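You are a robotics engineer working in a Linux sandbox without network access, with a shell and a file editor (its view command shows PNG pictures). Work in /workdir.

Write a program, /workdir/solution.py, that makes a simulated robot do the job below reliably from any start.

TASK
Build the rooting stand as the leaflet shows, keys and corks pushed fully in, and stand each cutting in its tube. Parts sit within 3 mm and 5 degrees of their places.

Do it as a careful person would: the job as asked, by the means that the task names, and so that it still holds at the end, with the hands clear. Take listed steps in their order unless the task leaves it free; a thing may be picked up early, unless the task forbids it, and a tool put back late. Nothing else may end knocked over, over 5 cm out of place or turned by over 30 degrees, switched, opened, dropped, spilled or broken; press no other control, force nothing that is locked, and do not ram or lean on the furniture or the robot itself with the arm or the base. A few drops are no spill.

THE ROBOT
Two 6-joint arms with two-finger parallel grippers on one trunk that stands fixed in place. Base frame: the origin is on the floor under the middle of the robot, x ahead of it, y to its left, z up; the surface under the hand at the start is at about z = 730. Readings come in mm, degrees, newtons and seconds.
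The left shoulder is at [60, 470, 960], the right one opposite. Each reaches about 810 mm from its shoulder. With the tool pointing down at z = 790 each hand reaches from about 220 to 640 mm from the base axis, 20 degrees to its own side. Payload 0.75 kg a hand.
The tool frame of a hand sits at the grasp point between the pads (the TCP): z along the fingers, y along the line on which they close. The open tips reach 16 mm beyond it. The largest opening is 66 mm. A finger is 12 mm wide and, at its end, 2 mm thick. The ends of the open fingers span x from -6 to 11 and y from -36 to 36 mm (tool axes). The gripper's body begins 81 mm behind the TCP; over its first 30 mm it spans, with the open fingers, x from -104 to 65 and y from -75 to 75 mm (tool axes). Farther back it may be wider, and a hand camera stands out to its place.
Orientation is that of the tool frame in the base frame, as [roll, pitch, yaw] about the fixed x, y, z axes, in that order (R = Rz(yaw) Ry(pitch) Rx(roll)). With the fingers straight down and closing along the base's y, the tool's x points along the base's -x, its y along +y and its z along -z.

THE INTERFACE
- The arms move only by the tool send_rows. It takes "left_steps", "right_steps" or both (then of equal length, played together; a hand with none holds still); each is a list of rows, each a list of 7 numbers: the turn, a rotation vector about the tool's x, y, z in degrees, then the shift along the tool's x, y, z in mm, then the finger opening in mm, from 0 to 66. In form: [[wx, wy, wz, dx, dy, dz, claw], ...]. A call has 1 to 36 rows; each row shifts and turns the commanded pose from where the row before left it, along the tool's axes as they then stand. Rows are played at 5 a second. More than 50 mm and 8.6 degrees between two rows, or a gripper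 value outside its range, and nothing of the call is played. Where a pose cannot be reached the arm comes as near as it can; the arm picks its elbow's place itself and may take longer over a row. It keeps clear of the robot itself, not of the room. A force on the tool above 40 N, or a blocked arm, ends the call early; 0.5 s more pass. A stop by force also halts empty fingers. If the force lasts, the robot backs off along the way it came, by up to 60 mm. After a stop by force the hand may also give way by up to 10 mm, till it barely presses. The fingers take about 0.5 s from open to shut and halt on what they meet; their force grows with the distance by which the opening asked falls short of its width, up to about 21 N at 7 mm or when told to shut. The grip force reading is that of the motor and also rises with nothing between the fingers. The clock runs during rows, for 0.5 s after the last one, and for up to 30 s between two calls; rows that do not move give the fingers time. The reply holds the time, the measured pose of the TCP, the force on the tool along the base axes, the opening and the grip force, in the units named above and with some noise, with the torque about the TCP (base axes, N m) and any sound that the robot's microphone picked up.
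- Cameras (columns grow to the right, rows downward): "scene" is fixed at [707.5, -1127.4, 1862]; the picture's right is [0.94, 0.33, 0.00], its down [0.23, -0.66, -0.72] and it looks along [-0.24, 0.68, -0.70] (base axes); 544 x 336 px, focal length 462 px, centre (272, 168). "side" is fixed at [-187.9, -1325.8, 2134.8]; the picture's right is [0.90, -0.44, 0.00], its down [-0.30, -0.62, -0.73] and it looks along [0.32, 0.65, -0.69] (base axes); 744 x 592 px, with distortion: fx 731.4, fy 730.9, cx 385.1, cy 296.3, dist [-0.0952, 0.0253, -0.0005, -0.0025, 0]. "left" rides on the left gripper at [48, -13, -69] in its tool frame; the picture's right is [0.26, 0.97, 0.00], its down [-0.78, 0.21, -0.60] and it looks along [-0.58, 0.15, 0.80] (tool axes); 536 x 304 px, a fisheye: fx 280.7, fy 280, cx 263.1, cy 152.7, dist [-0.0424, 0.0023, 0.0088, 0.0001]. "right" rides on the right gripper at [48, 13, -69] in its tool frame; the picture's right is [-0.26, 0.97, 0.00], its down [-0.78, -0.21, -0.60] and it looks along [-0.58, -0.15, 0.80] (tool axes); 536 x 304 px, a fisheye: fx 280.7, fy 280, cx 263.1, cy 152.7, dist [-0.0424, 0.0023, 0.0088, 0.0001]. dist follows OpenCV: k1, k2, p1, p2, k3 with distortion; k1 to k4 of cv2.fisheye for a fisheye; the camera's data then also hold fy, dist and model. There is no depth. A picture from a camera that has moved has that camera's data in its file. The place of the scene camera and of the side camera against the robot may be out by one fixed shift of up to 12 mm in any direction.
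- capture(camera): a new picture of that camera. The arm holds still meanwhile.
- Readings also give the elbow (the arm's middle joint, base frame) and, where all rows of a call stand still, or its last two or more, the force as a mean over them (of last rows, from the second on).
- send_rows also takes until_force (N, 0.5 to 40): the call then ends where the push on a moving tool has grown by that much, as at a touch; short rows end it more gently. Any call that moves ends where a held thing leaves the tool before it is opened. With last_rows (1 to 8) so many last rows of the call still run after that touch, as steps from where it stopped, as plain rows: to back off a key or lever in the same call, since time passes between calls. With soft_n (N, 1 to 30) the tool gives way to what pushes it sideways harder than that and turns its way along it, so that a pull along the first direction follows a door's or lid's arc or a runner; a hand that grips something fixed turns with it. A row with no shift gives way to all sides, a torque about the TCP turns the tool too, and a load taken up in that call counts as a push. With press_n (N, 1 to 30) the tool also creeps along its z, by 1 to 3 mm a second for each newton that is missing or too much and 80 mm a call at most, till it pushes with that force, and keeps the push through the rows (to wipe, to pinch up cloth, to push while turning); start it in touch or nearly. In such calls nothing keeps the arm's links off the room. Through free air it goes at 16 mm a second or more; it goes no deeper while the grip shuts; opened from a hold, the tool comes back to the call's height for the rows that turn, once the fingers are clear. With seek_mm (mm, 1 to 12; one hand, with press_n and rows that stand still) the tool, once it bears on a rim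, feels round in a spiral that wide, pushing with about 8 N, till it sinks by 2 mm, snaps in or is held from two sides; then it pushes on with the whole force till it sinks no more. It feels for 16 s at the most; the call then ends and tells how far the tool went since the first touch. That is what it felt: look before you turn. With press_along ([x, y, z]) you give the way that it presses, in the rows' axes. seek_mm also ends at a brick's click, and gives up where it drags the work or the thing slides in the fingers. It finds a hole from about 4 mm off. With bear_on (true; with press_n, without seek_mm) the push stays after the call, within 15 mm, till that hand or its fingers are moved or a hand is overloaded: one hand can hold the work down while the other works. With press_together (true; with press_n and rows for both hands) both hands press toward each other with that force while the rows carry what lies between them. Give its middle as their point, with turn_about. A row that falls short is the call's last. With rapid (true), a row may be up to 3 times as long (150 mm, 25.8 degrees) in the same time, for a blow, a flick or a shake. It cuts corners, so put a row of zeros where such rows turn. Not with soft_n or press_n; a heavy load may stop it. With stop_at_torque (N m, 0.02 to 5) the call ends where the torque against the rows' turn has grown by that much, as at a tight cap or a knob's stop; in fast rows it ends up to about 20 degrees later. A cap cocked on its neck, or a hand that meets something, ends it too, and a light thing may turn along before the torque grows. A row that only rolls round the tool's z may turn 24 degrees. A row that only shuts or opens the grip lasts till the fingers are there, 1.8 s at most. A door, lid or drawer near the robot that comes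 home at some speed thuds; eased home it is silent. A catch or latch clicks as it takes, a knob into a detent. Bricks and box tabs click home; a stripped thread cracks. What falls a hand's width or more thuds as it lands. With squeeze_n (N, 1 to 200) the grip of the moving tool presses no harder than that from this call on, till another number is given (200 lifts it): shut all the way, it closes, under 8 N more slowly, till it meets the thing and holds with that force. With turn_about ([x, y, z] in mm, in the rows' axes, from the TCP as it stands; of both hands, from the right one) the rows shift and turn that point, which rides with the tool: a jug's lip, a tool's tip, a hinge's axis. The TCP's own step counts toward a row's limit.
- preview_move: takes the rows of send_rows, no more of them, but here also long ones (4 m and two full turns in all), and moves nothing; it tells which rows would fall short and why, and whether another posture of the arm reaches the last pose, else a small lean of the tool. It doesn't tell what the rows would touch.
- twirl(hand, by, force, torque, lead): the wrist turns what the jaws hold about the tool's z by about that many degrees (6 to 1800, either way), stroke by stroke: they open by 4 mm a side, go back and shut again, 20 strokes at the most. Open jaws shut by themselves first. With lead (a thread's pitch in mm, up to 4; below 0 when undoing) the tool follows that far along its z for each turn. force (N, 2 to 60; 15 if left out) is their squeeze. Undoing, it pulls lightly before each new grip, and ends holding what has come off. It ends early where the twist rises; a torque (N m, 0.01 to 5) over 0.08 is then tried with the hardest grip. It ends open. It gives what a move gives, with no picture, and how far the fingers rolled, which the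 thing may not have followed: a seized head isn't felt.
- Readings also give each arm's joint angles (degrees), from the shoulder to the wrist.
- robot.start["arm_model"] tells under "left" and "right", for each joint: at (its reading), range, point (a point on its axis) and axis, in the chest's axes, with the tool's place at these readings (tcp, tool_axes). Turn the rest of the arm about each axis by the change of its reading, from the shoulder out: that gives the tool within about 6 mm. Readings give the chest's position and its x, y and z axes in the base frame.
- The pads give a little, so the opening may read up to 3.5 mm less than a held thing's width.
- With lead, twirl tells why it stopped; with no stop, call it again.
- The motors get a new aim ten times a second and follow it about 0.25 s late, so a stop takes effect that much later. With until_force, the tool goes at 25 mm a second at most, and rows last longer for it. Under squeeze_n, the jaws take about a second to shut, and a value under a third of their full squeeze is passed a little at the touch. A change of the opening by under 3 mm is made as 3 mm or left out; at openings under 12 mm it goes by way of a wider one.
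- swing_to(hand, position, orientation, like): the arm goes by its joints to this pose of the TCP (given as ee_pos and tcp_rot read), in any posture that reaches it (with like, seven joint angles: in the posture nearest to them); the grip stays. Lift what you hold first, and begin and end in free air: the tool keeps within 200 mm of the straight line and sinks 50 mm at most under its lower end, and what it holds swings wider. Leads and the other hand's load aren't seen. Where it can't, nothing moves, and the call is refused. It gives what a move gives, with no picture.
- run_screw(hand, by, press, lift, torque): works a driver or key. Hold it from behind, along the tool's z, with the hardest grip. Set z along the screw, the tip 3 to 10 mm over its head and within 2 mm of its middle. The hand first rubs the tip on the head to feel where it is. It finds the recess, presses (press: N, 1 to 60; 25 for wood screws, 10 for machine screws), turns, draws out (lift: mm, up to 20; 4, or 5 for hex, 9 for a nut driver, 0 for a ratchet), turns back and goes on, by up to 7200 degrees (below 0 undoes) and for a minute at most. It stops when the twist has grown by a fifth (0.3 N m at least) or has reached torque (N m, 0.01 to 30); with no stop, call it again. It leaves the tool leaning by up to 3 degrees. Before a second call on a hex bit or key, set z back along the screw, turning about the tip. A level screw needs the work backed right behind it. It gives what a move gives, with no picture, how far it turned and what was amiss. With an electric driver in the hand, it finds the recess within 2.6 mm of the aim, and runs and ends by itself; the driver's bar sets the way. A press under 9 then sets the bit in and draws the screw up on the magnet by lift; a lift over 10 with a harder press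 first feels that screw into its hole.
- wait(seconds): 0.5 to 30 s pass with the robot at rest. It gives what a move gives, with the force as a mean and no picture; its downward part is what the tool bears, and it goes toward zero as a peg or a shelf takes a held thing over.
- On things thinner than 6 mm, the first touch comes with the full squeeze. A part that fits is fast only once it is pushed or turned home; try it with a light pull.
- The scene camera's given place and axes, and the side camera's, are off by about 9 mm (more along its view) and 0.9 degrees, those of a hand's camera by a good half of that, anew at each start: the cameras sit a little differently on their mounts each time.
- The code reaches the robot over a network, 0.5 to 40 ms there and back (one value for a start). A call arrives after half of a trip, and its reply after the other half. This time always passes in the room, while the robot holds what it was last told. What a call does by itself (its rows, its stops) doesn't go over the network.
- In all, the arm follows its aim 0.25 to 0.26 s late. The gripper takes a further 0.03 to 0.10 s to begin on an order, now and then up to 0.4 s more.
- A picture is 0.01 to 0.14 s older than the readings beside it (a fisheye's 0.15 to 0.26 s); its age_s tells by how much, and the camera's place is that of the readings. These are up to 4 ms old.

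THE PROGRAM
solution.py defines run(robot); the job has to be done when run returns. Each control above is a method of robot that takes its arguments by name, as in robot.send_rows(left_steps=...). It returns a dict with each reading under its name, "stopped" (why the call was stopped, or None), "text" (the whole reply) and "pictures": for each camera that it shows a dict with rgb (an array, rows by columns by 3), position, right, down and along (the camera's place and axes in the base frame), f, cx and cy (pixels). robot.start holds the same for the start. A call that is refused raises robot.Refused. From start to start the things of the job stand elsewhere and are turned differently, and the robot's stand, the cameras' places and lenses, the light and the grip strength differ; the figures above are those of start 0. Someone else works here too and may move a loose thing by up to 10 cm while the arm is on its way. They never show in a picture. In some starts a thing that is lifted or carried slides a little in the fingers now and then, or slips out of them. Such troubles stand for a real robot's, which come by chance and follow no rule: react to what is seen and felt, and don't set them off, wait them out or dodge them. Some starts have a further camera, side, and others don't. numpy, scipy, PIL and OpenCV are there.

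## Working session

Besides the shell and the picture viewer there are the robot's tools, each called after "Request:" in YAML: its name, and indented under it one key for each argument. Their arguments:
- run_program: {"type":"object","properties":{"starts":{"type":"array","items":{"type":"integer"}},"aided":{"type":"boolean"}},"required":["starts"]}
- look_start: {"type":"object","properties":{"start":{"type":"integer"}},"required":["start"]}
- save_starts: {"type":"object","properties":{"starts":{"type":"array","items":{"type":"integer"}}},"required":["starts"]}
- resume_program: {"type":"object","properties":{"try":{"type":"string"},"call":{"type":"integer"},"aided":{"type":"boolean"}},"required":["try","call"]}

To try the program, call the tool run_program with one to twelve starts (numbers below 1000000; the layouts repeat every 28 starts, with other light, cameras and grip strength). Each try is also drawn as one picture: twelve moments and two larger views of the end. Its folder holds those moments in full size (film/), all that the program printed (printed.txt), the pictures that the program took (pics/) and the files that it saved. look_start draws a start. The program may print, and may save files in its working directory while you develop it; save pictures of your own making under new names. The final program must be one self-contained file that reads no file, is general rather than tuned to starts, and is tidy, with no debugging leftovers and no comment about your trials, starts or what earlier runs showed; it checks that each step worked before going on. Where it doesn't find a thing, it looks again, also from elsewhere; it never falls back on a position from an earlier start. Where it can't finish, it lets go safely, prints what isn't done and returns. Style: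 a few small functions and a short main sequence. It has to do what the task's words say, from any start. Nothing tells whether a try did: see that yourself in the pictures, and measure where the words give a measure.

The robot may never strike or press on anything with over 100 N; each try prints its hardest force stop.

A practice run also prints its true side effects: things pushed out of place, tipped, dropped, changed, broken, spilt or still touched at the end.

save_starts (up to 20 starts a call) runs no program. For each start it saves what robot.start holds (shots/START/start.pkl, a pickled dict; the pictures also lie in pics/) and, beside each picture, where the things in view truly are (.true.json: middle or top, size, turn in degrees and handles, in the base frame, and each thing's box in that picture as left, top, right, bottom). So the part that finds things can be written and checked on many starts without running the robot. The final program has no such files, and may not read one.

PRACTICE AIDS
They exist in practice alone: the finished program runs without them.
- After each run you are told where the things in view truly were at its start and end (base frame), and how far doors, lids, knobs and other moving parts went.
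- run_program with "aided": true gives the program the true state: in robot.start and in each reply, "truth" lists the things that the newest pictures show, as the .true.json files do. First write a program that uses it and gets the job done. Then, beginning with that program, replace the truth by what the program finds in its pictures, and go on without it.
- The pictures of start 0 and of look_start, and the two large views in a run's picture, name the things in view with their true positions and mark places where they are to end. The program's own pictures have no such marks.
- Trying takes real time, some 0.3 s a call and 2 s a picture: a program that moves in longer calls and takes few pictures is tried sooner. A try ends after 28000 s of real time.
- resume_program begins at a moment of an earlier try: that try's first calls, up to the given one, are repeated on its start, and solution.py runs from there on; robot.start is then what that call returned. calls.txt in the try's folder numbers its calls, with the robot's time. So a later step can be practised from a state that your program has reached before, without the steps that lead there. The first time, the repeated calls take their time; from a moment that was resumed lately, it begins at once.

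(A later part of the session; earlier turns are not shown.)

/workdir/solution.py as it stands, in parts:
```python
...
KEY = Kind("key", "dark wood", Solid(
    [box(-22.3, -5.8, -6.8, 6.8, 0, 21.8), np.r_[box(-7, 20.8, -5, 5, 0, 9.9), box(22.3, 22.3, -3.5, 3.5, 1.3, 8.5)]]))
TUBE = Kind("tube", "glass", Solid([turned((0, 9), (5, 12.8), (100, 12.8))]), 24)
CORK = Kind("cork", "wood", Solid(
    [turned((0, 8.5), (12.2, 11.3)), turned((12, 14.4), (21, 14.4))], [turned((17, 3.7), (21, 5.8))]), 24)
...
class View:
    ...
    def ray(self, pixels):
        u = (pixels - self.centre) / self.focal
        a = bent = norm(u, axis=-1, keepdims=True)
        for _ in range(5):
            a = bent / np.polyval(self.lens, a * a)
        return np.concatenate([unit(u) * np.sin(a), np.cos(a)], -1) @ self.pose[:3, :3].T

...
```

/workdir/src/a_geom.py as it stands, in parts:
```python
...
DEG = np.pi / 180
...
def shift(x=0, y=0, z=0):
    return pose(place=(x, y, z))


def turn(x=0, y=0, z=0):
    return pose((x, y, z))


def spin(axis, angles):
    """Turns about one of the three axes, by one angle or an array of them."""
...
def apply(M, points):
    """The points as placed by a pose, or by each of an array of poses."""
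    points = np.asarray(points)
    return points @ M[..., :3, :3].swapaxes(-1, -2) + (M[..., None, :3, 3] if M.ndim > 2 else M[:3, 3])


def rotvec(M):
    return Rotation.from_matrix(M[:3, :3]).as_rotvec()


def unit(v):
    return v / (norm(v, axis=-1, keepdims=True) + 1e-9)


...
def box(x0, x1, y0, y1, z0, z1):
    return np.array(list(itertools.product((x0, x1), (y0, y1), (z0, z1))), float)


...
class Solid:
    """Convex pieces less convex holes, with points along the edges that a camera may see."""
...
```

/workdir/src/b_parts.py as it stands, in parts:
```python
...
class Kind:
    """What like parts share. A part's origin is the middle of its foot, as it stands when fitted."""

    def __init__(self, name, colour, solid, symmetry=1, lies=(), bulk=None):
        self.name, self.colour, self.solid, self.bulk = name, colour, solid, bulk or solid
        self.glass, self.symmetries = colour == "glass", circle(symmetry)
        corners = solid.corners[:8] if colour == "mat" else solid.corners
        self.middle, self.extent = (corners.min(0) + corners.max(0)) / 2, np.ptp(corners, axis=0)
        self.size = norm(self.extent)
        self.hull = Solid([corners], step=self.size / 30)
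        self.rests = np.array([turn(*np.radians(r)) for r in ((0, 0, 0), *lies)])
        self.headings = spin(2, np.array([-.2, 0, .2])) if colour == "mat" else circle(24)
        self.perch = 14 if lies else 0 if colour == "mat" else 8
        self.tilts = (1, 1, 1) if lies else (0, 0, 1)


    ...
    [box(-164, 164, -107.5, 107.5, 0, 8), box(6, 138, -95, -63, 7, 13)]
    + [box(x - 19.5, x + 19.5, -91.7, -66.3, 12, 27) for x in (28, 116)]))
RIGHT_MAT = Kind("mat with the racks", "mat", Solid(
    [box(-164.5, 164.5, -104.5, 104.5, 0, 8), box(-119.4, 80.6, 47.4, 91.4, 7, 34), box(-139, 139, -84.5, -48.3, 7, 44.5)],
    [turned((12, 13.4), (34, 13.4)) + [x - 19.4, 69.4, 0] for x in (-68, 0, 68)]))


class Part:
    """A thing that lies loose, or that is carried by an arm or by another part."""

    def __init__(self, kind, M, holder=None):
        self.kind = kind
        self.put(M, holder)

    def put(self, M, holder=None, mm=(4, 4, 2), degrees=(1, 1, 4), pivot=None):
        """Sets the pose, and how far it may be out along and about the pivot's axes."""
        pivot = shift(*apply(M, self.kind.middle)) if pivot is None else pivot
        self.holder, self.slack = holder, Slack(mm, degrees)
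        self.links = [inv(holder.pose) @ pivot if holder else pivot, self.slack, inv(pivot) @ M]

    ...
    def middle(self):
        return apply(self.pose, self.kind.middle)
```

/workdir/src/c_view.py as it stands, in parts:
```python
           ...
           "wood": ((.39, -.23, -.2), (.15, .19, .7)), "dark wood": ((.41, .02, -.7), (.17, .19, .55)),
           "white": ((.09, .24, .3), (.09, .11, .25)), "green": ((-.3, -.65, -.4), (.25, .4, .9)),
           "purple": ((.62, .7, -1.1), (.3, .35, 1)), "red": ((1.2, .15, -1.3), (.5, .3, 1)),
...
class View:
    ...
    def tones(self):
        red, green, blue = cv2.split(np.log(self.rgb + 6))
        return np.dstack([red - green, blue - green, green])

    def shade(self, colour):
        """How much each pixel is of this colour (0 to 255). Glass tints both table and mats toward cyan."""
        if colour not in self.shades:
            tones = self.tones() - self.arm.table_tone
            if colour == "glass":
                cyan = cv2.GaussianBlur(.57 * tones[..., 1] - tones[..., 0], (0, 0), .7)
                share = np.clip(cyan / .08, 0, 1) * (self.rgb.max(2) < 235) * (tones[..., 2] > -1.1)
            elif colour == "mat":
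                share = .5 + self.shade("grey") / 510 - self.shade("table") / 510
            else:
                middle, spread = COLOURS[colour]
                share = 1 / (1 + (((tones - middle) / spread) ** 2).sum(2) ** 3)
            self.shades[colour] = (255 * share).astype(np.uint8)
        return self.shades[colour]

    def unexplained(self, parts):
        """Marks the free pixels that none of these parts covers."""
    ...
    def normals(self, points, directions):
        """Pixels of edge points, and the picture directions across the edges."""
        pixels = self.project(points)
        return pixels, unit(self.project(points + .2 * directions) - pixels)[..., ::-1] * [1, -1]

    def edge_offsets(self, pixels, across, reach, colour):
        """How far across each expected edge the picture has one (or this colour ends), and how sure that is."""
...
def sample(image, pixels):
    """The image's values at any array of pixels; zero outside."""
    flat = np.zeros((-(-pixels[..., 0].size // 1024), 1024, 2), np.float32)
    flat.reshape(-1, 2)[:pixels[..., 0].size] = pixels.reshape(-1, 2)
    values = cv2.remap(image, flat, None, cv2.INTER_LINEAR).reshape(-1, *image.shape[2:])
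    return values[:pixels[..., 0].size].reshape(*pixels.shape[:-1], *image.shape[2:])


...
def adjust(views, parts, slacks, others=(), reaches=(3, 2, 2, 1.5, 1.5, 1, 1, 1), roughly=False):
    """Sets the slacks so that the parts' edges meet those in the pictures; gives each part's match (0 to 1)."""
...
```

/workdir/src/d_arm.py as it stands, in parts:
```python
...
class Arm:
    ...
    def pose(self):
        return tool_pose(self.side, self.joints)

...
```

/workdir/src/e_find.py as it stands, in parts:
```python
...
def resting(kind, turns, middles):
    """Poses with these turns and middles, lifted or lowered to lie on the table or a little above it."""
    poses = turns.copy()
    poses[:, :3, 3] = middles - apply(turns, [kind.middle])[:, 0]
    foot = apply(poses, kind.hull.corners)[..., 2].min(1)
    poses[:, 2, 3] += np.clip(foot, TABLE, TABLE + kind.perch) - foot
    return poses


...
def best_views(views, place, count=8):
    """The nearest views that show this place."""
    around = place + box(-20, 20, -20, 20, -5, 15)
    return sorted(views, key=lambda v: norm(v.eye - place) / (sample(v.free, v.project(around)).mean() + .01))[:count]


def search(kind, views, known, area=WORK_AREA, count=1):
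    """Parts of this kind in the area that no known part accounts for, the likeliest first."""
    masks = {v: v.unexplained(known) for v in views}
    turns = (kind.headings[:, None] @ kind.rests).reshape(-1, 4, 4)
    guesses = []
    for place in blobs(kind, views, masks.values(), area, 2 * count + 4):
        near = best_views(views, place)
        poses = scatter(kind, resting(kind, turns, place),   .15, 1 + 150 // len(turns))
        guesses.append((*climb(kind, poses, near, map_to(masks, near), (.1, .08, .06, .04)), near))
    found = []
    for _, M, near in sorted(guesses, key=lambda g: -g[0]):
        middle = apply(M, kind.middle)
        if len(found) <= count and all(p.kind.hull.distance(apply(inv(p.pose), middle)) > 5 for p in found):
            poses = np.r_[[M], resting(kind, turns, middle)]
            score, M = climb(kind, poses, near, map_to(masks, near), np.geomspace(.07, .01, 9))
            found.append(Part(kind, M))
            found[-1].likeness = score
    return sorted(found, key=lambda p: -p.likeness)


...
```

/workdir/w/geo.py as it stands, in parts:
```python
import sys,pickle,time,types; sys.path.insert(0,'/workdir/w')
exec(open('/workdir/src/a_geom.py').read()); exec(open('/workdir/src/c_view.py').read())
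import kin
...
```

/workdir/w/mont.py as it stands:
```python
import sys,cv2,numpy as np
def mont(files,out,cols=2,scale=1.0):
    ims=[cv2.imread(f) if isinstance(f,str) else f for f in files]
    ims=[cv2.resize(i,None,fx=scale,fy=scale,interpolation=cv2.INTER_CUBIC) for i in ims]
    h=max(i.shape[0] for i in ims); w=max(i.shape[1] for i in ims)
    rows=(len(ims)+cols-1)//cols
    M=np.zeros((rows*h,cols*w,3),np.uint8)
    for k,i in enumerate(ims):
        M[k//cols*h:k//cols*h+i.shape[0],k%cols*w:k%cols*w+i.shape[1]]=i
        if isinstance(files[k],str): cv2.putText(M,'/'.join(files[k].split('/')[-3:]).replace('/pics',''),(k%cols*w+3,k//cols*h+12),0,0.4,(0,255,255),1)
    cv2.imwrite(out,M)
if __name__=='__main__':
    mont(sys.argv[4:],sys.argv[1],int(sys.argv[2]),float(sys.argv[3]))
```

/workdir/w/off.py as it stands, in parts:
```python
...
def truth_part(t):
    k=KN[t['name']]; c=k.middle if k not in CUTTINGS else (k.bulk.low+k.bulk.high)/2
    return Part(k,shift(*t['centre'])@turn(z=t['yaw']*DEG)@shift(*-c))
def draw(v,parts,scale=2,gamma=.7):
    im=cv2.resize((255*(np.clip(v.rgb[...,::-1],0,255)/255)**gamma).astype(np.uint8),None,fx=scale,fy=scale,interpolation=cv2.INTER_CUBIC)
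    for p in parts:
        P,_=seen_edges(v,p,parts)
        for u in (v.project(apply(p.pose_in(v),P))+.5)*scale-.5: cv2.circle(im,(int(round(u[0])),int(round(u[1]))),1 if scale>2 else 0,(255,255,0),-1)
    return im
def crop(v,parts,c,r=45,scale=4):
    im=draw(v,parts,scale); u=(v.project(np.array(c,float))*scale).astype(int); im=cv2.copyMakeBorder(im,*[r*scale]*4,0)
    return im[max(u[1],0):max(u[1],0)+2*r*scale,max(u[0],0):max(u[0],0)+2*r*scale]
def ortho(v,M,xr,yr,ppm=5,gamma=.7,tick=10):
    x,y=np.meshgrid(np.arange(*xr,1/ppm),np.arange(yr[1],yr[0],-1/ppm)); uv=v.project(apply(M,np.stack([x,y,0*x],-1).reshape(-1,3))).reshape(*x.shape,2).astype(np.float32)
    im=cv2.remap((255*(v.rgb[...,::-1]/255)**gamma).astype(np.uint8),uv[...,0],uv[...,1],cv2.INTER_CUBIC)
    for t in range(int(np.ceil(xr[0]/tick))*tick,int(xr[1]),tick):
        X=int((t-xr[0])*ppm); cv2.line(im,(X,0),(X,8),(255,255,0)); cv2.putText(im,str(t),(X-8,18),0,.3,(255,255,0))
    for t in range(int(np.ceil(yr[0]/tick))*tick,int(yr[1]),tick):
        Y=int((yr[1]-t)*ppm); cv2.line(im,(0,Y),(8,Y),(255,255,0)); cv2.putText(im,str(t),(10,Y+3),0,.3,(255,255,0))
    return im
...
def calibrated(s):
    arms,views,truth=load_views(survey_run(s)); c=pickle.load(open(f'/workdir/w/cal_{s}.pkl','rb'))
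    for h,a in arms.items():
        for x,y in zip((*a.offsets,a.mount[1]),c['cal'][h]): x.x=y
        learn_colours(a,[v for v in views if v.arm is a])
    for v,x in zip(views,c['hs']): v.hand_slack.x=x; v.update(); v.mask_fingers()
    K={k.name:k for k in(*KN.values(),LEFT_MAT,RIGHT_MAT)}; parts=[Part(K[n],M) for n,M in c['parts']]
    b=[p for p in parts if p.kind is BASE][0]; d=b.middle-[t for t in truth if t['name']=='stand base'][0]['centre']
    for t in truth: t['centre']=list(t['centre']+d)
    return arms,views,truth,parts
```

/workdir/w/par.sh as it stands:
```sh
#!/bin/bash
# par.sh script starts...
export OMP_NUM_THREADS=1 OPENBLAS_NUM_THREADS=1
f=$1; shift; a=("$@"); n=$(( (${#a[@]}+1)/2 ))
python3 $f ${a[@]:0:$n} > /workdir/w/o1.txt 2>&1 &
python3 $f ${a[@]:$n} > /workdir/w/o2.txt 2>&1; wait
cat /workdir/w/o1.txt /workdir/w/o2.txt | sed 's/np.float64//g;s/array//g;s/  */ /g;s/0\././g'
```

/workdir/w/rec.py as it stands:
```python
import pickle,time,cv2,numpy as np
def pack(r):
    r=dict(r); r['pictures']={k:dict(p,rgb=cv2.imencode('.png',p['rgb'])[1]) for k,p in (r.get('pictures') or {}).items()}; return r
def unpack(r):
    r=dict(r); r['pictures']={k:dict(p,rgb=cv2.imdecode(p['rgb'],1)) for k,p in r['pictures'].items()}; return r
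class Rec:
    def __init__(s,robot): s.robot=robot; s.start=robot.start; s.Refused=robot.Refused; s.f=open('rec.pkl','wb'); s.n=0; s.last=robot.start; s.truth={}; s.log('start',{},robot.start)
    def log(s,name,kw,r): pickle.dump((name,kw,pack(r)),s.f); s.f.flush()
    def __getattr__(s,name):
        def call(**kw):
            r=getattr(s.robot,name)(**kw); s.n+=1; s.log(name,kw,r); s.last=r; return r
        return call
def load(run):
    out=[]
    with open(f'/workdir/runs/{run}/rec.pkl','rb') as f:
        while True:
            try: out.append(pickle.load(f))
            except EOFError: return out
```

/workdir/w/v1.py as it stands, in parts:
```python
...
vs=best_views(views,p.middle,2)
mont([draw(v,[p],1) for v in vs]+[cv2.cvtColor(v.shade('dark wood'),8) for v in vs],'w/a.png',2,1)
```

View /workdir/w/a.png

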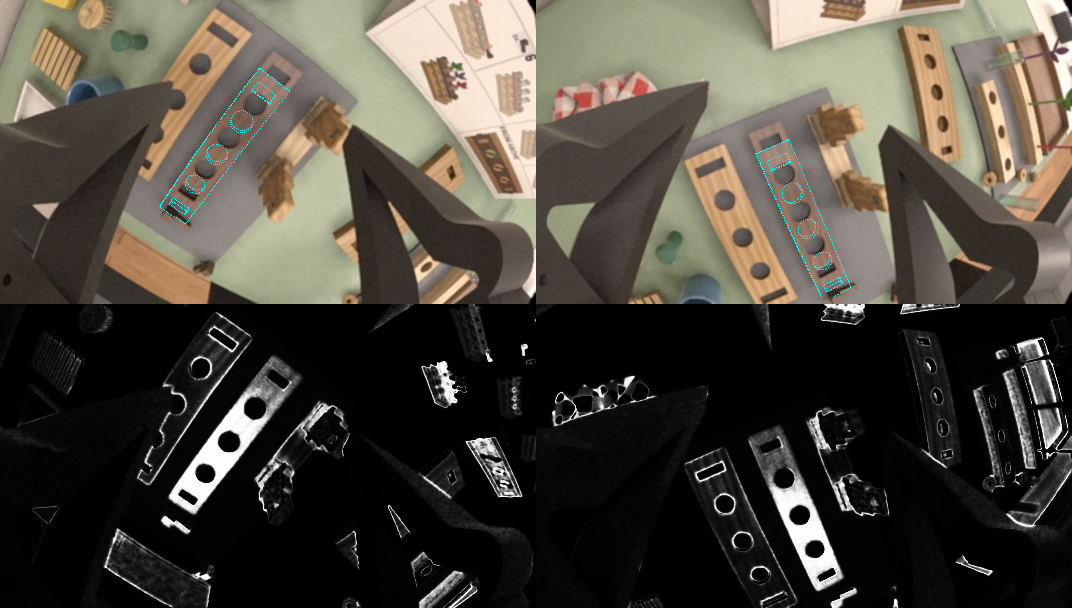

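```bash
cd /workdir; cat > w/f1.py <<'E'
exec(open('/workdir/w/off.py').read())
def tilt(p): return np.arccos(np.clip(p.pose[2,2],-1,1))/DEG
for s in map(int,sys.argv[1:]):
    arms,views,truth,parts=calibrated(s); t0=time.time(); out=f'{s:2d}'
    for k,n,name in((KEY,2,'tenon key'),(CORK,3,'cork collar'),(TUBE,3,'rooting tube')):
        F=search(k,views,parts,count=n); T=[t for t in truth if t['name']==name]; out+=' | '
        for p in F:
            t=min(T,key=lambda t:norm(p.middle-t['centre'])); e=norm(p.middle-t['centre'])
            out+=f"{p.likeness*100:.0f}:"+(f"{e:.0f}/{tilt(p)-t['tilt']:.0f} " if e<25 else f"X({p.middle[0]:.0f},{p.middle[1]:.0f}) ")
        parts+=F[:n]
    print(out,round(time.time()-t0))
E
w/par.sh w/f1.py $(seq 0 27)
```

```text
 0 | 38:2/8 36:X(729,71) 28:X(627,408) | 68:2/0 61:3/3 50:5/30 45:X(715,66) | 48:X(502,437) 34:X(423,422) 26:6/14 12:X(504,359) 8
 1 | 45:2/17 37:3/8 27:X(622,358) | 66:2/3 61:2/7 61:3/16 42:X(702,-6) | 50:X(493,392) 33:X(426,376) 28:7/5 26:X(422,402) 8
 2 | 41:8/8 31:X(592,313) 30:X(640,446) | 70:4/-1 68:7/22 48:X(708,130) 47:9/-47 | 45:X(517,479) 33:X(423,461) 26:X(449,481) 26:5/0 8
 3 | 46:3/20 35:X(688,122) 29:X(610,416) | 59:4/4 57:3/19 49:X(679,107) 48:7/20 | 46:X(492,447) 35:4/6 34:X(413,429) 27:X(420,440) 7
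 4 | 44:7/-83 39:7/22 30:X(615,-324) | 56:1/-5 48:3/23 48:X(748,117) 43:5/53 | 35:X(477,467) 33:X(552,489) 32:3/-0 27:X(480,511) 7
 5 | 39:1/6 39:4/18 26:X(689,360) | 61:4/18 59:4/40 47:3/10 45:X(726,98) | 56:X(555,391) 27:X(495,381) 27:X(485,402) 26:X(464,378) 9
 6 | 34:6/142 29:7/-27 27:X(624,515) | 62:1/16 60:5/20 56:3/19 45:X(695,143) | 42:X(493,542) 38:2/-1 33:X(396,533) 28:5/0 8
 7 | 47:2/9 42:4/3 37:X(712,82) | 65:1/5 47:3/11 46:1/-3 45:X(691,67) | 48:X(498,442) 35:X(410,426) 31:5/7 24:16/41 8
 8 | 45:1/9 44:11/-80 28:X(692,365) | 66:2/15 66:2/-0 48:8/62 42:X(552,472) | 53:X(557,390) 30:X(494,380) 26:X(485,379) 22:8/17 7
 9 | 37:10/10 37:X(688,17) 32:X(725,-239) | 63:2/10 60:3/22 55:3/12 46:X(680,12) | 49:X(498,391) 34:X(434,376) 31:X(407,379) 30:X(434,393) 7
10 | 46:2/15 42:X(752,92) 35:8/36 | 63:2/10 56:3/11 49:X(738,88) 35:4/29 | 48:X(554,440) 40:2/7 36:X(484,419) 33:X(458,430) 7
11 | 45:4/22 33:9/2 27:X(678,372) | 67:3/1 65:5/25 61:4/-0 43:X(771,92) | 53:X(544,395) 31:X(476,381) 31:X(474,387) 28:6/2 8
12 | 39:6/-78 30:9/-9 26:X(343,-420) | 66:3/13 60:2/3 44:4/1 42:X(763,130) | 53:X(556,386) 29:X(462,371) 27:X(493,376) 24:8/3 7
13 | 35:8/48 28:X(557,-435) 27:X(307,-270) | 67:6/20 65:3/16 58:3/-3 43:X(715,147) | 40:X(497,546) 40:2/1 31:X(402,526) 28:7/4 7
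14 | 46:2/5 39:1/-6 29:X(729,369) | 67:2/11 64:2/12 62:2/15 48:X(771,114) | 51:X(594,393) 45:1/2 31:8/7 28:X(503,379) 10
15 | 49:7/-76 43:2/3 32:X(689,74) | 59:3/22 57:3/17 43:7/53 41:X(497,520) | 52:X(500,438) 35:X(422,423) 28:X(433,438) 25:7/11 9
16 | 36:1/18 36:9/32 27:X(558,-327) | 68:4/17 64:1/16 62:4/22 48:X(660,124) | 46:X(504,486) 33:2/-1 31:X(415,475) 31:X(412,471) 7
17 | 40:2/13 36:3/5 27:X(683,367) | 67:1/20 64:3/37 49:2/6 44:X(772,86) | 54:X(550,392) 39:2/1 30:X(453,379) 23:X(477,404) 7
18 | 41:1/5 34:1/-9 33:X(612,-327) | 67:2/10 60:1/12 52:2/9 45:X(754,133) | 40:X(551,488) 37:X(473,464) 29:6/17 12:X(549,410) 7
19 | 40:8/-79 39:2/2 35:X(675,354) | 56:1/-10 48:2/11 45:X(726,117) 40:4/44 | 54:X(549,389) 39:2/-0 28:X(474,378) 24:X(476,400) 7
20 | 51:1/2 42:1/1 32:X(545,-267) | 65:2/3 56:5/8 52:4/3 46:X(664,92) | 34:X(499,536) 33:X(413,516) 16:X(445,440) 12:9/28 7
21 | 40:9/22 39:3/23 32:X(680,175) | 60:3/1 53:2/24 49:2/14 48:X(659,169) | 53:X(502,439) 35:X(413,424) 26:5/9 16:3/7 7
22 | 42:2/6 36:X(662,129) 36:11/-83 | 70:2/24 68:3/16 60:3/8 39:X(657,154) | 40:X(504,538) 30:X(416,524) 28:X(439,534) 10:8/10 7
23 | 32:2/4 29:11/29 28:X(624,405) | 65:2/8 57:2/23 45:X(686,150) 43:1/13 | 50:X(498,439) 36:X(421,423) 35:4/0 31:7/9 8
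24 | 45:3/9 27:X(558,-377) 21:X(297,-383) | 57:2/12 54:2/17 51:2/15 42:X(699,112) | 50:X(504,438) 33:X(413,424) 22:9/3 13:X(421,331) 8
25 | 46:2/2 29:1/25 29:X(710,-188) | 55:3/21 50:2/13 42:X(712,63) 42:6/-39 | 51:X(504,440) 33:X(411,427) 28:4/-4 27:X(436,448) 8
26 | 43:2/13 31:X(692,29) 31:2/26 | 61:2/21 51:5/24 49:X(680,23) 44:7/6 | 50:X(499,439) 35:X(408,427) 28:X(438,436) 18:X(400,369) 7
27 | 47:1/3 37:X(710,113) 31:7/39 | 67:2/4 63:2/3 62:3/3 48:X(693,101) | 47:X(495,491) 34:X(400,473) 26:14/11 26:X(411,511) 7
```

```bash
cd /workdir; cat > w/m7.py <<'E'
exec(open('/workdir/w/off.py').read())
from scipy.optimize import minimize
arms,views,truth,parts=calibrated(3)
def tri(*obs):
    A=np.zeros((3,3)); b=np.zeros(3)
    for i,x,y in obs:
        v=views[i]; r=v.ray(np.array([(x-375*(i%4))/.7,(y-213*(i//4))/.7])); Pm=np.eye(3)-np.outer(r,r); A+=Pm; b+=Pm@v.eye
    return np.linalg.solve(A,b)
C=np.array([tri((4,182,228),(16,157,1013),(12,128,735)),tri((4,217,376),(16,157,869),(0,250,73)),tri((16,27,881),(0,349,54),(17,405,1007)),tri((4,334,222),(12,36,718),(17,552,987))]); print(C)
def cost(c,reach):
    c=c.reshape(4,3); t=np.linspace(.03,.97,40)[:,None]; P=np.concatenate([c[i]+(c[(i+1)%4]-c[i])*t for i in range(4)]); D=np.concatenate([unit(c[(i+1)%4]-c[i])+0*t for i in range(4)]); s=0
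    for v in views:
        u,n=v.normals(P,D); k=sample(v.free,u)>0
        if k.sum()>10: o,w=v.edge_offsets(u[k],n[k],reach,None); s-=(w*np.exp(-.5*(o/reach)**2)).sum()
    return s
def corners(p):
    M=shift(p[0],p[1],p[2])@turn(z=p[3]*DEG)@turn(y=p[4]*DEG); return apply(M,[[0,p[5]/2,0],[0,-p[5]/2,0],[0,-p[5]/2,p[6]],[0,p[5]/2,p[6]]])
p=np.r_[(C[0]+C[1])/2,0,np.arctan2(C[3,0]-C[0,0],C[3,2]-C[0,2])/DEG,norm(C[0]-C[1]),norm(C[3]-C[0])]; p[3]=np.arctan2(*(C[0]-C[1])[[0,1]]*[-1,1])/DEG
for r in(4,2,1.2): p=minimize(lambda p:cost(corners(p),r),p,method='Powell',options=dict(maxiter=3,xtol=.05)).x; print(p)
M=shift(*p[:3])@turn(z=p[3]*DEG)@turn(y=p[4]*DEG)@pose(np.array([[0,-1,0],[0,0,1],[-1,0,0]]).T)
ims=[ortho(views[i],M,(-200,200),(-10,270),1.8,1,50) for i in(17,16)]+[ortho(views[i],shift(0,0,750),(250,650),(-620,-340),1.8,.8,50) for i in(13,18)]
mont(ims,'w/a.png',2,1)
E
python3 w/m7.py
```

```text
[[ 641.23  248.05  705.51]
 [ 707.77 -175.87  712.4 ]
 [ 859.39 -156.58  994.04]
 [ 783.36  256.38 1003.74]]
[686.15  26.76 706.72  11.07  26.58 423.74 319.65]
[685.92  25.11 708.94  11.1   24.86 423.18 317.35]
[686.    25.07 709.94  11.1   24.86 422.27 317.41]
```

View /workdir/w/a.png

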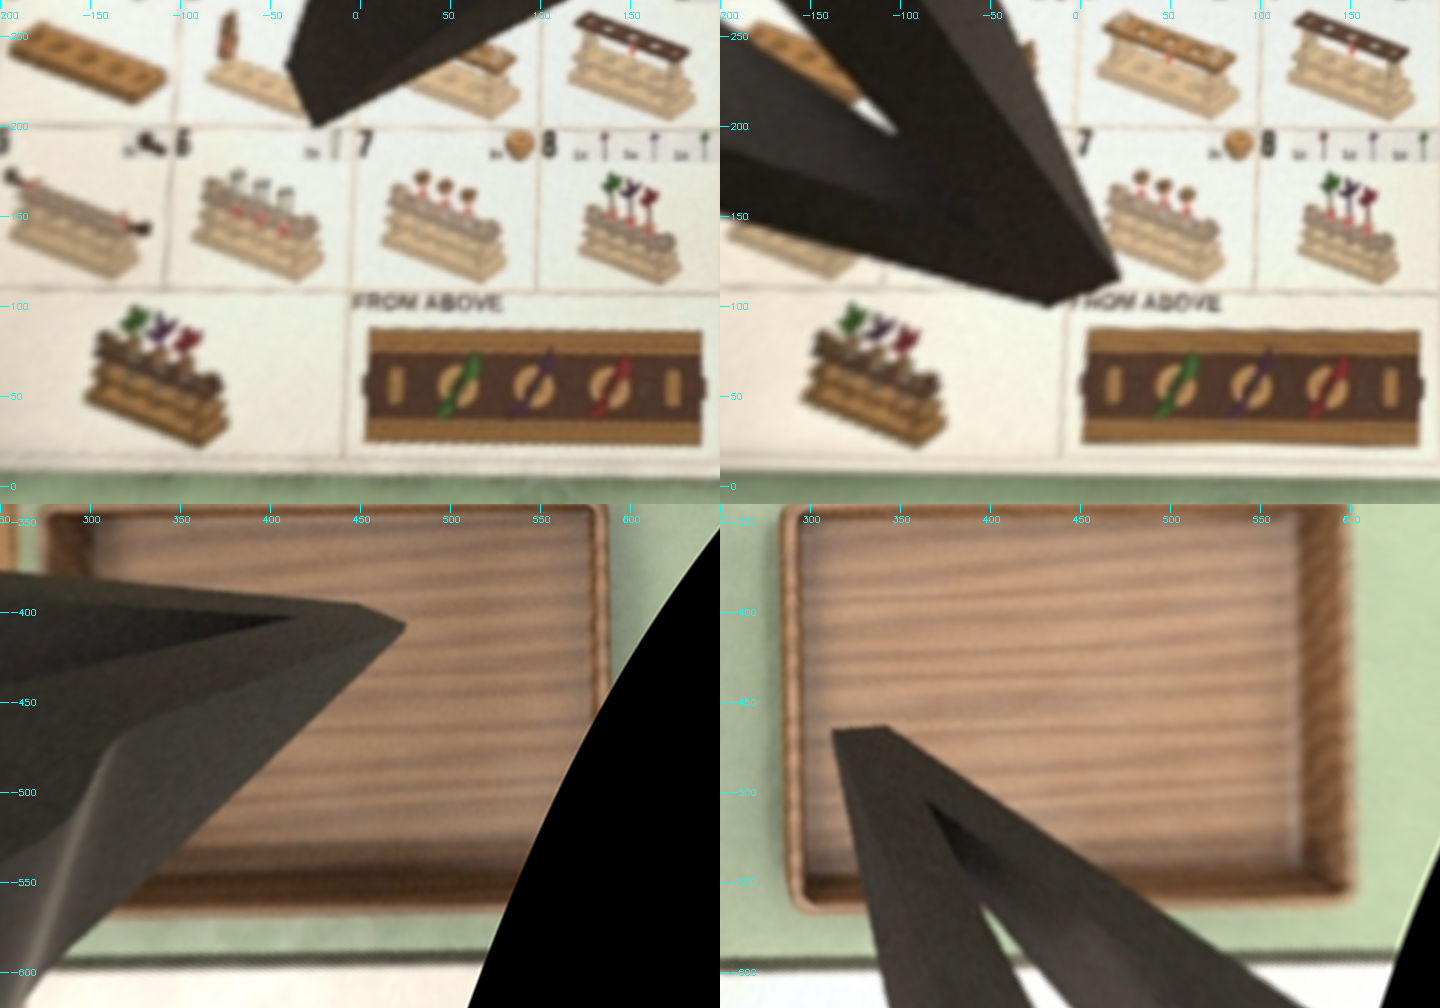

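```bash
cd /workdir; cat > w/m7.py <<'E'
exec(open('/workdir/w/off.py').read())
from scipy.optimize import minimize
def cost(c,reach):
    t=np.linspace(.06,.94,30)[:,None]; P=np.concatenate([c[i]+(c[(i+1)%4]-c[i])*t for i in range(4)]); D=np.concatenate([unit(c[(i+1)%4]-c[i])+0*t for i in range(4)]); s=0
    for v in views:
        u,n=v.normals(P,D); k=sample(v.free,u)>0
        if k.sum()>10: o,w=v.edge_offsets(u[k],n[k],reach,None); s-=(w*np.exp(-.5*(o/reach)**2)).sum()/1000
    return s
def corners(p):
    M=shift(p[0],p[1],p[2])@turn(z=p[3]*DEG)@turn(y=p[4]*DEG); return apply(M,[[0,p[5]/2,0],[0,-p[5]/2,0],[0,-p[5]/2,p[6]],[0,p[5]/2,p[6]]])
LEAF=Kind('leaflet','white',Solid([np.r_[box(0,3,-200,200,0,0),box(120,123,-200,200,256,256)]])); LEAF.headings=spin(2,np.array([-.3,0,.3])); LEAF.perch=0
TRAY=Kind('tray','dark wood',Solid([box(-150,150,-110,110,0,35)])); TRAY.perch=0
for s in map(int,sys.argv[1:]):
    arms,views,truth,parts=calibrated(s)
    L=search(LEAF,views,parts,(650,900,-200,300))[0]; m=adjust(views,[L],[L.slack],reaches=np.geomspace(12,3,9),roughly=True)
    T=search(TRAY,views,parts,(300,700,-650,-300))[0]; m2=adjust(views,[T],[T.slack],reaches=np.geomspace(12,3,9),roughly=True)
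    if s==3:
        mont([draw(v,[L,T],1) for v in (views[17],views[16],views[18],views[12])],'w/a.png',2,1)
    p=np.r_[L.pose[:3,3],rotvec(L.pose)[2]/DEG,25,400,283]
    for r in(5,2.5,1.5): R=minimize(lambda p:cost(corners(p),r),p,method='Powell',options=dict(maxiter=3,xtol=.05)); p=R.x
    print(s,round(L.likeness,2),round(m[L],2),L.pose[:3,3].round(),p.round(),round(R.fun,2),'| tray',round(T.likeness,2),round(m2[T],2),T.pose[:3,3].round(),round(rotvec(T.pose)[2]/DEG))
E
w/par.sh w/m7.py 3 0 6 11 14 20 23 25
```

```text
3 .24 .13 [784. -53. 727.] [688. -49. 734. 1. 181. 399. 285.] -.81 | tray .41 .42 [ 437. -454. 733.] -179
0 .18 .12 [879. 55. 721.] [ 886. 39. -1117. -2. -8. 50. 282.] -1.11 | tray .48 .4 [ 428. -462. 732.] 0
6 .29 .28 [673. 197. 736.] [671. 195. 736. 7. 24. 398. 282.] -.51 | tray .43 .41 [ 427. -354. 734.] -179
11 .14 .3 [76. 121. 736.] [76. 121. 734. -2. 27. 40. 279.] -.44 | tray .43 .33 [ 483. -504. 735.] 1
14 .15 .13 [891. 6. 726.] [ 891. 27. -638. -31. 25. 40. 283.] -.95 | tray .46 .31 [ 526. -506. 734.] 0
20 .22 .31 [636. 203. 733.] [633. 207. 733. 7. 28. 397. 27.] -.52 | tray .42 .39 [ 427. -358. 733.] -180
23 .15 .09 [778. 129. 723.] [ 738. 9. -608. -2. 17. 395. 281.] -.87 | tray .45 .39 [ 426. -462. 732.] -180
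25 .24 .18 [ 787. -139. 727.] [ 734. -125. 73. 16. 28. 397. 287.] -.5 | tray .39 .41 [ 431. -461. 731.] -180
```

```bash
cd /workdir; python3 - <<'E'
s=open('w/m7.py').read(); s=s[:s.index("LEAF=")]
s+='''
arms,views,truth,parts=calibrated(3)
def cem(f,p,sd,n=12):
    p=np.array(p,float); sd=np.array(sd,float)
    for i in range(n):
        X=p+sd*RANDOM.normal(size=(50,len(p))); X[0]=p; c=np.array([f(x,max(1.2,6*.8**i)) for x in X]); E=X[np.argsort(c)[:8]]; p=E.mean(0); sd=.5*sd+.6*E.std(0)
    return p,c.min()
p,c=cem(lambda p,r:cost(corners(p),r),[682,25,731,11,25,400,285],[8,6,.1,1,2,8,8],22); print(p,c)
M=shift(*p[:3])@turn(z=p[3]*DEG)@turn(y=p[4]*DEG)@pose(np.array([[0,-1,0],[0,0,1],[-1,0,0]]).T)
ims=[ortho(views[i],M,(-20,210),(-10,110),3,1,20) for i in(17,16,9,0)]+[draw(views[i],[Part(Kind('l','white',Solid([np.r_[corners(p),corners(p)+[1,0,0]]])),np.eye(4))],1) for i in(1,13)]
mont(ims,'w/a.png',2,1)
def tc(p): return apply(shift(p[0],p[1],p[2])@turn(z=p[3]*DEG),np.array([[1,1,0],[1,-1,0],[-1,-1,0],[-1,1,0]])*[p[4]/2,p[5]/2,0])
print(cem(lambda p,r:cost(tc(p),r),[437,-454,765,0,300,220],[4,4,5,1,5,5],16))
'''
open('w/m7.py','w').write(s)
E
OMP_NUM_THREADS=1 python3 w/m7.py
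```

```text
[675.45  24.84 732.47  10.34  28.88 421.29 271.58] -0.916514907160885
(array([ 433.43, -442.33,  737.89,    0.97,  297.57,  216.45]), np.float64(-0.5924406308863115))
```

View /workdir/w/a.png

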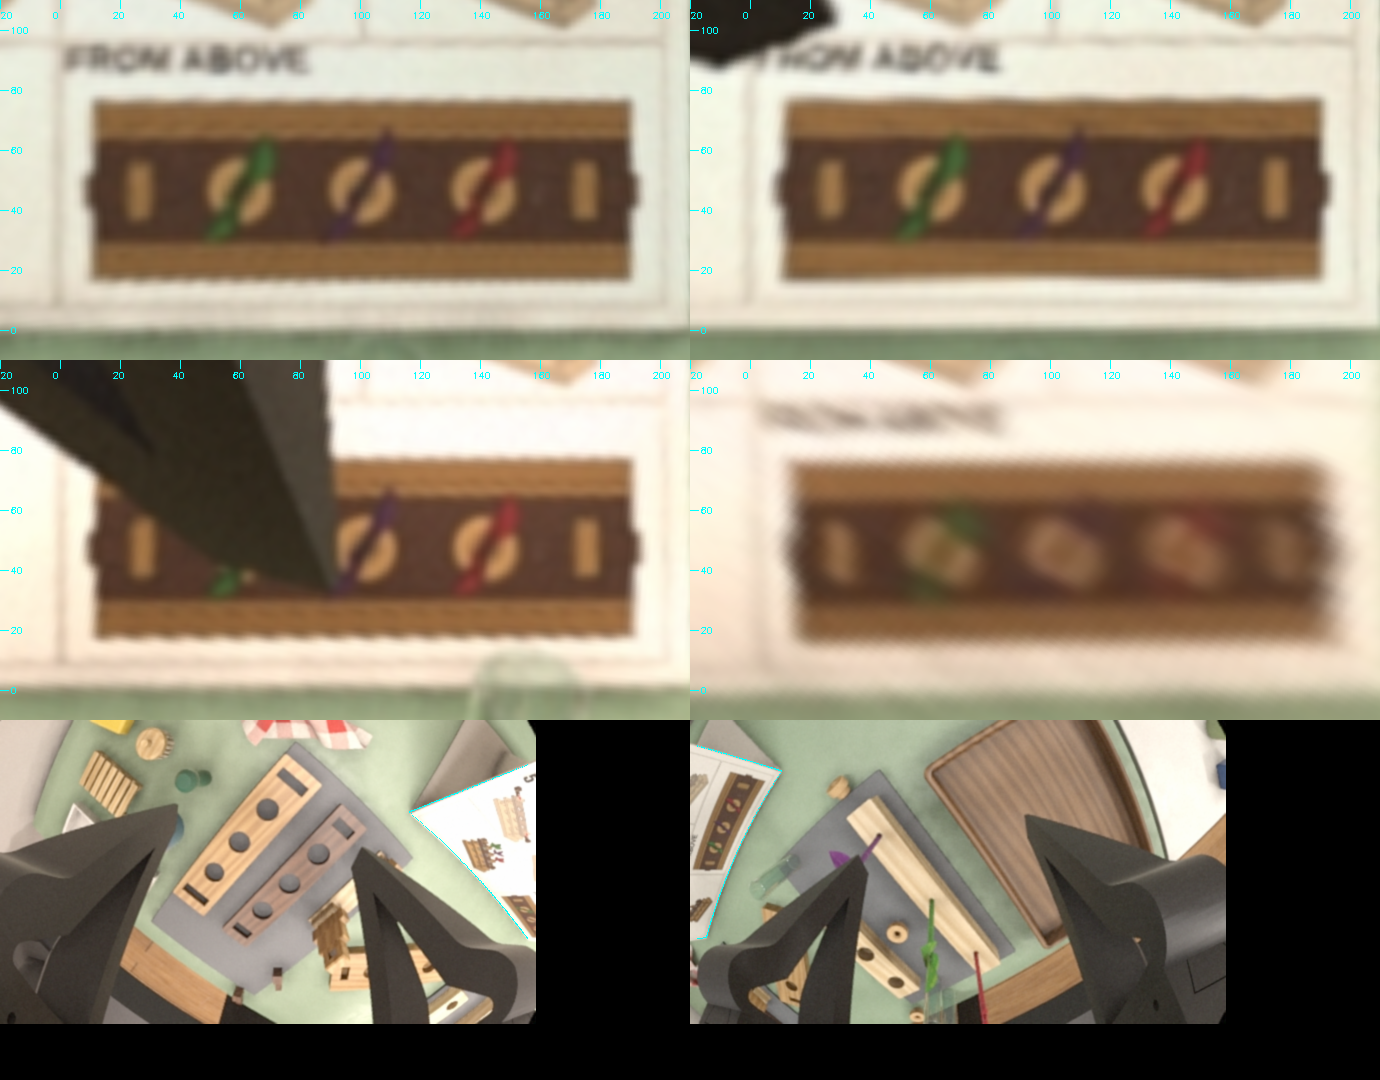

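```bash
cd /workdir
python3 - <<'E'
s=open('/workdir/src/b_parts.py').read()
s=s.replace("lies=(), bulk=None):","lies=(), bulk=None, fixture=False):")
s=s.replace('corners = solid.corners[:8] if colour == "mat" else solid.corners','corners = solid.corners[:8] if fixture else solid.corners')
s=s.replace('np.array([-.2, 0, .2])) if colour == "mat" else','np.array([-.2, 0, .2])) if fixture else').replace('0 if colour == "mat" else 8','0 if fixture else 8')
s=s.replace("for x in (28, 116)]))","for x in (28, 116)]), fixture=True)").replace("for x in (-68, 0, 68)]))","for x in (-68, 0, 68)]), fixture=True)")
s=s.replace('''

class Part:''','''TRAY = Kind("tray", "brown", Solid([box(-150, 150, -110, 110, 0, 38)]), fixture=True)
SHEET = pose((0, 30 * DEG, 0), (0, 0, 2))
LEAFLET = Kind("leaflet", "brown", Solid(
    [apply(SHEET, box(0, 1, -190, -11, 17, 77)),
     np.r_[apply(SHEET, box(0, 1, -210, 210, 0, 297)), box(0, 150, -210, 210, 0, 0)]]), fixture=True)


class Part:''')
open('/workdir/src/b_parts.py','w').write(s)
s=open('/workdir/src/c_view.py').read()
s=s.replace('"white": ((.09, .24, .3), (.09, .11, .25))','"brown": ((.55, -.15, -.6), (.35, .6, 1.2))')
s=s.replace("np.clip(cyan / .08, 0, 1)","np.clip(cyan / .055 - .1, 0, 1)")
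open('/workdir/src/c_view.py','w').write(s)
s=open('/workdir/src/e_find.py').read()
s=s.replace("foot = apply(poses, kind.hull.corners)","foot = apply(poses, kind.solid.corners)")
s=s.replace("    masks = {v: v.unexplained(known) for v in views}\n","    masks = {v: v.unexplained(known) * (v.shade(\"brown\") < 128 if kind.glass else 1) for v in views}\n")
open('/workdir/src/e_find.py','w').write(s)
E
cat > w/f0.py <<'E'
exec(open('/workdir/w/off.py').read())
for s in map(int,sys.argv[1:]):
    arms,views,truth,parts=calibrated(s); parts=parts[:7]; out=str(s)
    for k,ar in((LEAFLET,(620,850,-300,200)),(TRAY,(300,700,-650,-300))):
        p=search(k,views,parts,ar)[0]; p.put(p.pose,mm=(8,8,.5),degrees=(.1,.1,4)); m=adjust(views,[p],[p.slack],parts,reaches=np.geomspace(8,2,9),roughly=True)[p]; parts.append(p)
        out+=f' | {p.likeness:.2f} {m:.2f} {p.pose[:3,3].round()} {rotvec(p.pose)[2]/DEG:.0f}'
    print(out)
    c=pickle.load(open(f'w/cal_{s}.pkl','rb')); c['parts']=[(p.kind.name,p.pose) for p in parts]; pickle.dump(c,open(f'w/cal_{s}.pkl','wb'))
E
sed -i 's/LEFT_MAT,RIGHT_MAT)}/LEFT_MAT,RIGHT_MAT,LEAFLET,TRAY)}/' w/off.py
w/par.sh w/f0.py $(seq 0 27) | paste - - 
```

```text
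0 | .66 .69 [70. -16. 73.] 5 | .62 .39 [ 428. -454. 73.] -0	1 | .66 .55 [685. -88. 731.] -0 | .57 .33 [ 426. -503. 729.] 0
2 | .67 .68 [689. 5. 731.] -1 | .65 .47 [ 431. -412. 73.] -1	3 | .67 .61 [674. 23. 731.] 11 | .59 .43 [ 437. -446. 73.] 1
4 | .66 .67 [729. 37. 731.] -3 | .63 .46 [ 485. -403. 729.] -0	5 | .67 .69 [704. 18. 731.] -5 | .59 .46 [ 488. -503. 729.] 0
6 | .68 .69 [687. 61. 731.] 7 | .62 .49 [ 428. -352. 729.] 0	7 | .67 .64 [674. -15. 731.] -0 | .58 .40 [ 434. -451. 73.] 0
8 | .55 .66 [ 722. -123. 731.] 3 | .59 .46 [ 487. -504. 729.] 0	9 | .67 .64 [674. -74. 731.] 9 | .56 .47 [ 435. -502. 729.] 0
10 | .64 .68 [732. 4. 731.] 10 | .61 .45 [ 481. -452. 73.] -0	11 | .64 .68 [754. 11. 731.] -2 | .60 .48 [ 483. -499. 73.] 0
12 | .62 .60 [747. 48. 731.] -2 | .58 .40 [ 481. -508. 729.] -0	13 | .57 .60 [692. 68. 731.] -2 | .60 .47 [ 438. -347. 73.] 0
14 | .62 .62 [758. 32. 731.] 2 | .60 .39 [ 526. -502. 73.] -0	15 | .62 .52 [653. -11. 731.] -1 | .65 .35 [ 428. -454. 729.] -0
16 | .64 .61 [644. 43. 731.] 1 | .65 .48 [ 427. -405. 73.] -1	17 | .65 .68 [749. 6. 731.] -4 | .58 .46 [ 482. -502. 73.] -0
18 | .66 .61 [737. 5. 731.] 1 | .67 .46 [ 482. -405. 729.] -0	19 | .67 .63 [718. 34. 731.] 6 | .63 .35 [ 482. -504. 729.] 0
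20 | .67 .65 [655. 1. 731.] 7 | .64 .46 [ 427. -355. 729.] -0	21 | .65 .66 [642. 88. 731.] -2 | .62 .37 [ 432. -454. 73.] -0
22 | .62 .61 [632. 45. 731.] 2 | .64 .45 [ 43. -354. 73.] -1	23 | .66 .67 [67. 7. 731.] -1 | .64 .40 [ 426. -455. 73.] -0
24 | .64 .63 [674. 34. 731.] -6 | .60 .42 [ 426. -455. 73.] -1	25 | .62 .58 [691. -18. 731.] -4 | .61 .41 [ 431. -454. 73.] -0
26 | .66 .50 [655. -58. 731.] -4 | .63 .34 [ 426. -454. 73.] -0	27 | .60 .53 [681. 21. 731.] 5 | .64 .46 [ 432. -40. 729.] 0
```

```bash
cd /workdir; sed -i 's|s/0\\\././g|s/\\b0\\.\\([0-9]\\)/.\\1/g|' w/par.sh; tail -1 w/par.sh
sed -i "s/F=search(k,views,parts,count=n)/yl,yr=parts[3].middle[1],parts[4].middle[1]; F=search(k,views,parts,(225,780,yl-260,yl+115) if k is KEY else (225,780,yr-160,yl-100),count=n)/" w/f1.py; w/par.sh w/f1.py $(seq 0 27)
```

```text
cat /workdir/w/o1.txt /workdir/w/o2.txt | sed 's/np.float64//g;s/array//g;s/  */ /g;s/\b0\.\([0-9]\)/.\1/g'
 0 | 39:4/6 29:X(623,394) 24:12/34 | 69:3/17 61:3/5 50:5/22 16:X(225,-331) | 31:7/13 18:10/12 18:X(555,-195) 14:6/16 7
 1 | 45:2/14 36:3/13 26:X(623,358) | 66:2/3 62:4/12 61:2/9 25:X(221,-421) | 36:6/4 34:3/4 23:8/8 22:24/37 7
 2 | 41:11/92 31:X(593,315) 27:8/-1 | 68:6/14 65:9/-32 44:11/8 18:X(225,-338) | 36:5/-0 23:8/11 18:7/6 14:X(643,-216) 7
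 3 | 46:3/19 28:3/17 17:X(671,414) | 58:5/3 58:4/14 49:7/20 21:X(229,-313) | 43:4/4 22:3/0 17:11/5 6:X(286,-255) 7
 4 | 44:6/-87 40:5/38 27:X(675,465) | 56:1/-4 47:2/5 44:2/17 16:X(285,-248) | 40:7/7 23:12/26 13:10/5 7:X(648,-230) 7
 5 | 39:1/3 39:2/16 27:X(683,346) | 62:4/16 61:4/22 48:3/26 16:X(288,-240) | 31:5/3 23:22/41 20:9/1 15:X(335,-300) 6
 6 | 34:5/142 28:23/-41 25:X(614,497) | 63:6/43 60:4/15 56:2/14 15:X(222,267) | 48:2/-1 41:2/0 25:X(645,-49) 18:9/14 6
 7 | 47:2/10 43:2/6 25:X(623,421) | 65:2/9 47:2/-1 46:5/-5 15:X(228,-318) | 39:4/8 25:11/27 19:6/10 16:X(319,-217) 7
 8 | 45:2/11 44:10/-73 26:X(684,346) | 66:1/-1 66:2/12 47:7/60 17:X(285,-239) | 36:7/14 36:3/-8 12:13/34 11:X(502,-143) 7
 9 | 39:1/2 29:2/-2 21:X(626,347) | 64:2/29 61:3/28 54:2/11 22:X(229,-443) | 39:1/-0 31:16/-15 20:15/42 20:9/20 7
10 | 46:2/20 35:7/28 25:X(679,397) | 63:4/18 56:3/7 36:4/7 13:X(283,-368) | 48:2/5 38:3/-1 27:X(714,-256) 18:X(683,-252) 7
11 | 45:5/24 33:9/1 28:X(671,353) | 68:3/12 65:3/2 57:1/0 19:X(272,-411) | 35:7/4 32:8/3 28:12/7 19:6/4 6
12 | 39:6/-78 31:3/-3 29:X(682,339) | 67:3/12 59:2/-0 45:4/-2 17:X(285,-247) | 32:7/3 21:8/30 18:10/3 13:X(705,-274) 6
13 | 35:4/3 27:X(620,503) 24:X(647,446) | 67:4/12 65:3/20 59:3/-7 14:X(233,-211) | 50:3/-2 48:10/8 43:17/-23 26:X(396,114) 6
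14 | 45:2/13 39:1/-4 28:X(718,349) | 66:3/14 64:1/9 62:3/18 16:X(316,-417) | 52:1/3 40:7/7 31:X(740,-257) 22:4/6 7
15 | 47:3/10 45:2/2 15:X(204,354) | 60:3/18 57:4/18 42:7/60 21:X(223,-346) | 44:2/2 43:18/30 35:17/-19 32:4/8 7
16 | 38:3/21 36:2/24 20:X(647,378) | 68:4/17 65:1/17 62:2/3 19:X(228,-74) | 46:4/-5 39:2/1 27:X(303,15) 10:7/7 7
17 | 39:1/14 36:2/2 28:X(677,348) | 66:0/3 64:2/13 50:2/5 20:X(275,-430) | 50:1/-1 23:12/33 18:9/6 9:X(496,-291) 8
18 | 41:2/5 34:2/-12 20:X(693,374) | 67:1/14 59:1/4 52:2/9 16:X(281,-301) | 43:3/3 41:4/13 15:X(608,-65) 14:7/4 7
19 | 40:11/-59 39:2/3 28:X(675,345) | 56:1/-5 48:3/23 39:2/17 17:X(286,-310) | 48:2/1 17:8/2 16:12/43 11:23/107 7
20 | 51:2/1 42:1/3 27:X(626,504) | 65:2/4 54:5/16 51:8/63 14:X(227,-220) | 14:11/25 12:14/38 8:X(391,-11) 7:X(451,-8) 6
21 | 41:3/25 40:2/11 23:X(631,407) | 59:4/49 52:3/37 47:2/14 18:X(224,-240) | 32:4/6 22:4/3 21:4/10 15:16/20 7
22 | 42:2/8 37:11/-57 26:X(627,493) | 70:2/29 68:2/8 60:3/13 15:X(234,160) | 15:13/23 13:7/10 10:X(604,83) 8:X(609,-10) 7
23 | 31:2/1 27:X(626,405) 25:10/20 | 65:1/2 56:3/23 43:1/7 19:X(223,-69) | 43:2/-2 38:5/-0 13:13/9 6
24 | 45:3/9 25:3/8 21:X(631,397) | 57:3/12 56:2/30 50:2/13 17:X(229,-251) | 28:5/3 23:16/34 15:8/4 11:9/6 7
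25 | 47:3/5 29:1/23 15:X(234,396) | 55:3/21 50:1/9 42:5/-45 15:X(227,-365) | 44:4/3 39:21/-28 25:5/9 9:17/31 6
26 | 43:2/11 31:2/20 14:X(637,332) | 62:2/7 50:3/7 46:7/37 19:X(223,-326) | 16:13/38 16:10/8 9:X(282,-223) 6:X(275,-207) 6
27 | 47:1/2 31:8/22 25:X(636,387) | 67:3/12 62:2/-2 61:7/42 19:X(226,-312) | 44:3/-4 39:10/10 15:13/6 12:X(473,-51) 7
```

```bash
cd /workdir; cat > w/v1.py <<'E'
exec(open('/workdir/w/off.py').read())
rows=[]
for s,j in((20,0),(22,0),(26,1),(17,1)):
    arms,views,truth,parts=calibrated(s); T=[truth_part(t) for t in truth if t['name']=='rooting tube' and t['tilt']==0]; p=T[j%len(T)]
    A=[];B=[]
    for v in best_views(views,p.middle,8):
        A.append(crop(v,[],p.middle,40,2)); keep=v.rgb; t=v.tones()-v.arm.table_tone; c=cv2.GaussianBlur(.57*t[...,1]-t[...,0],(0,0),.7); v.rgb=np.dstack([np.clip(90+c*1500,0,255)]*3); B.append(crop(v,[p],p.middle,40,2)); v.rgb=keep
    rows+=A+B
mont(rows,'w/a.png',8,1)
E
python3 w/v1.py
```

```text
(no output)
```

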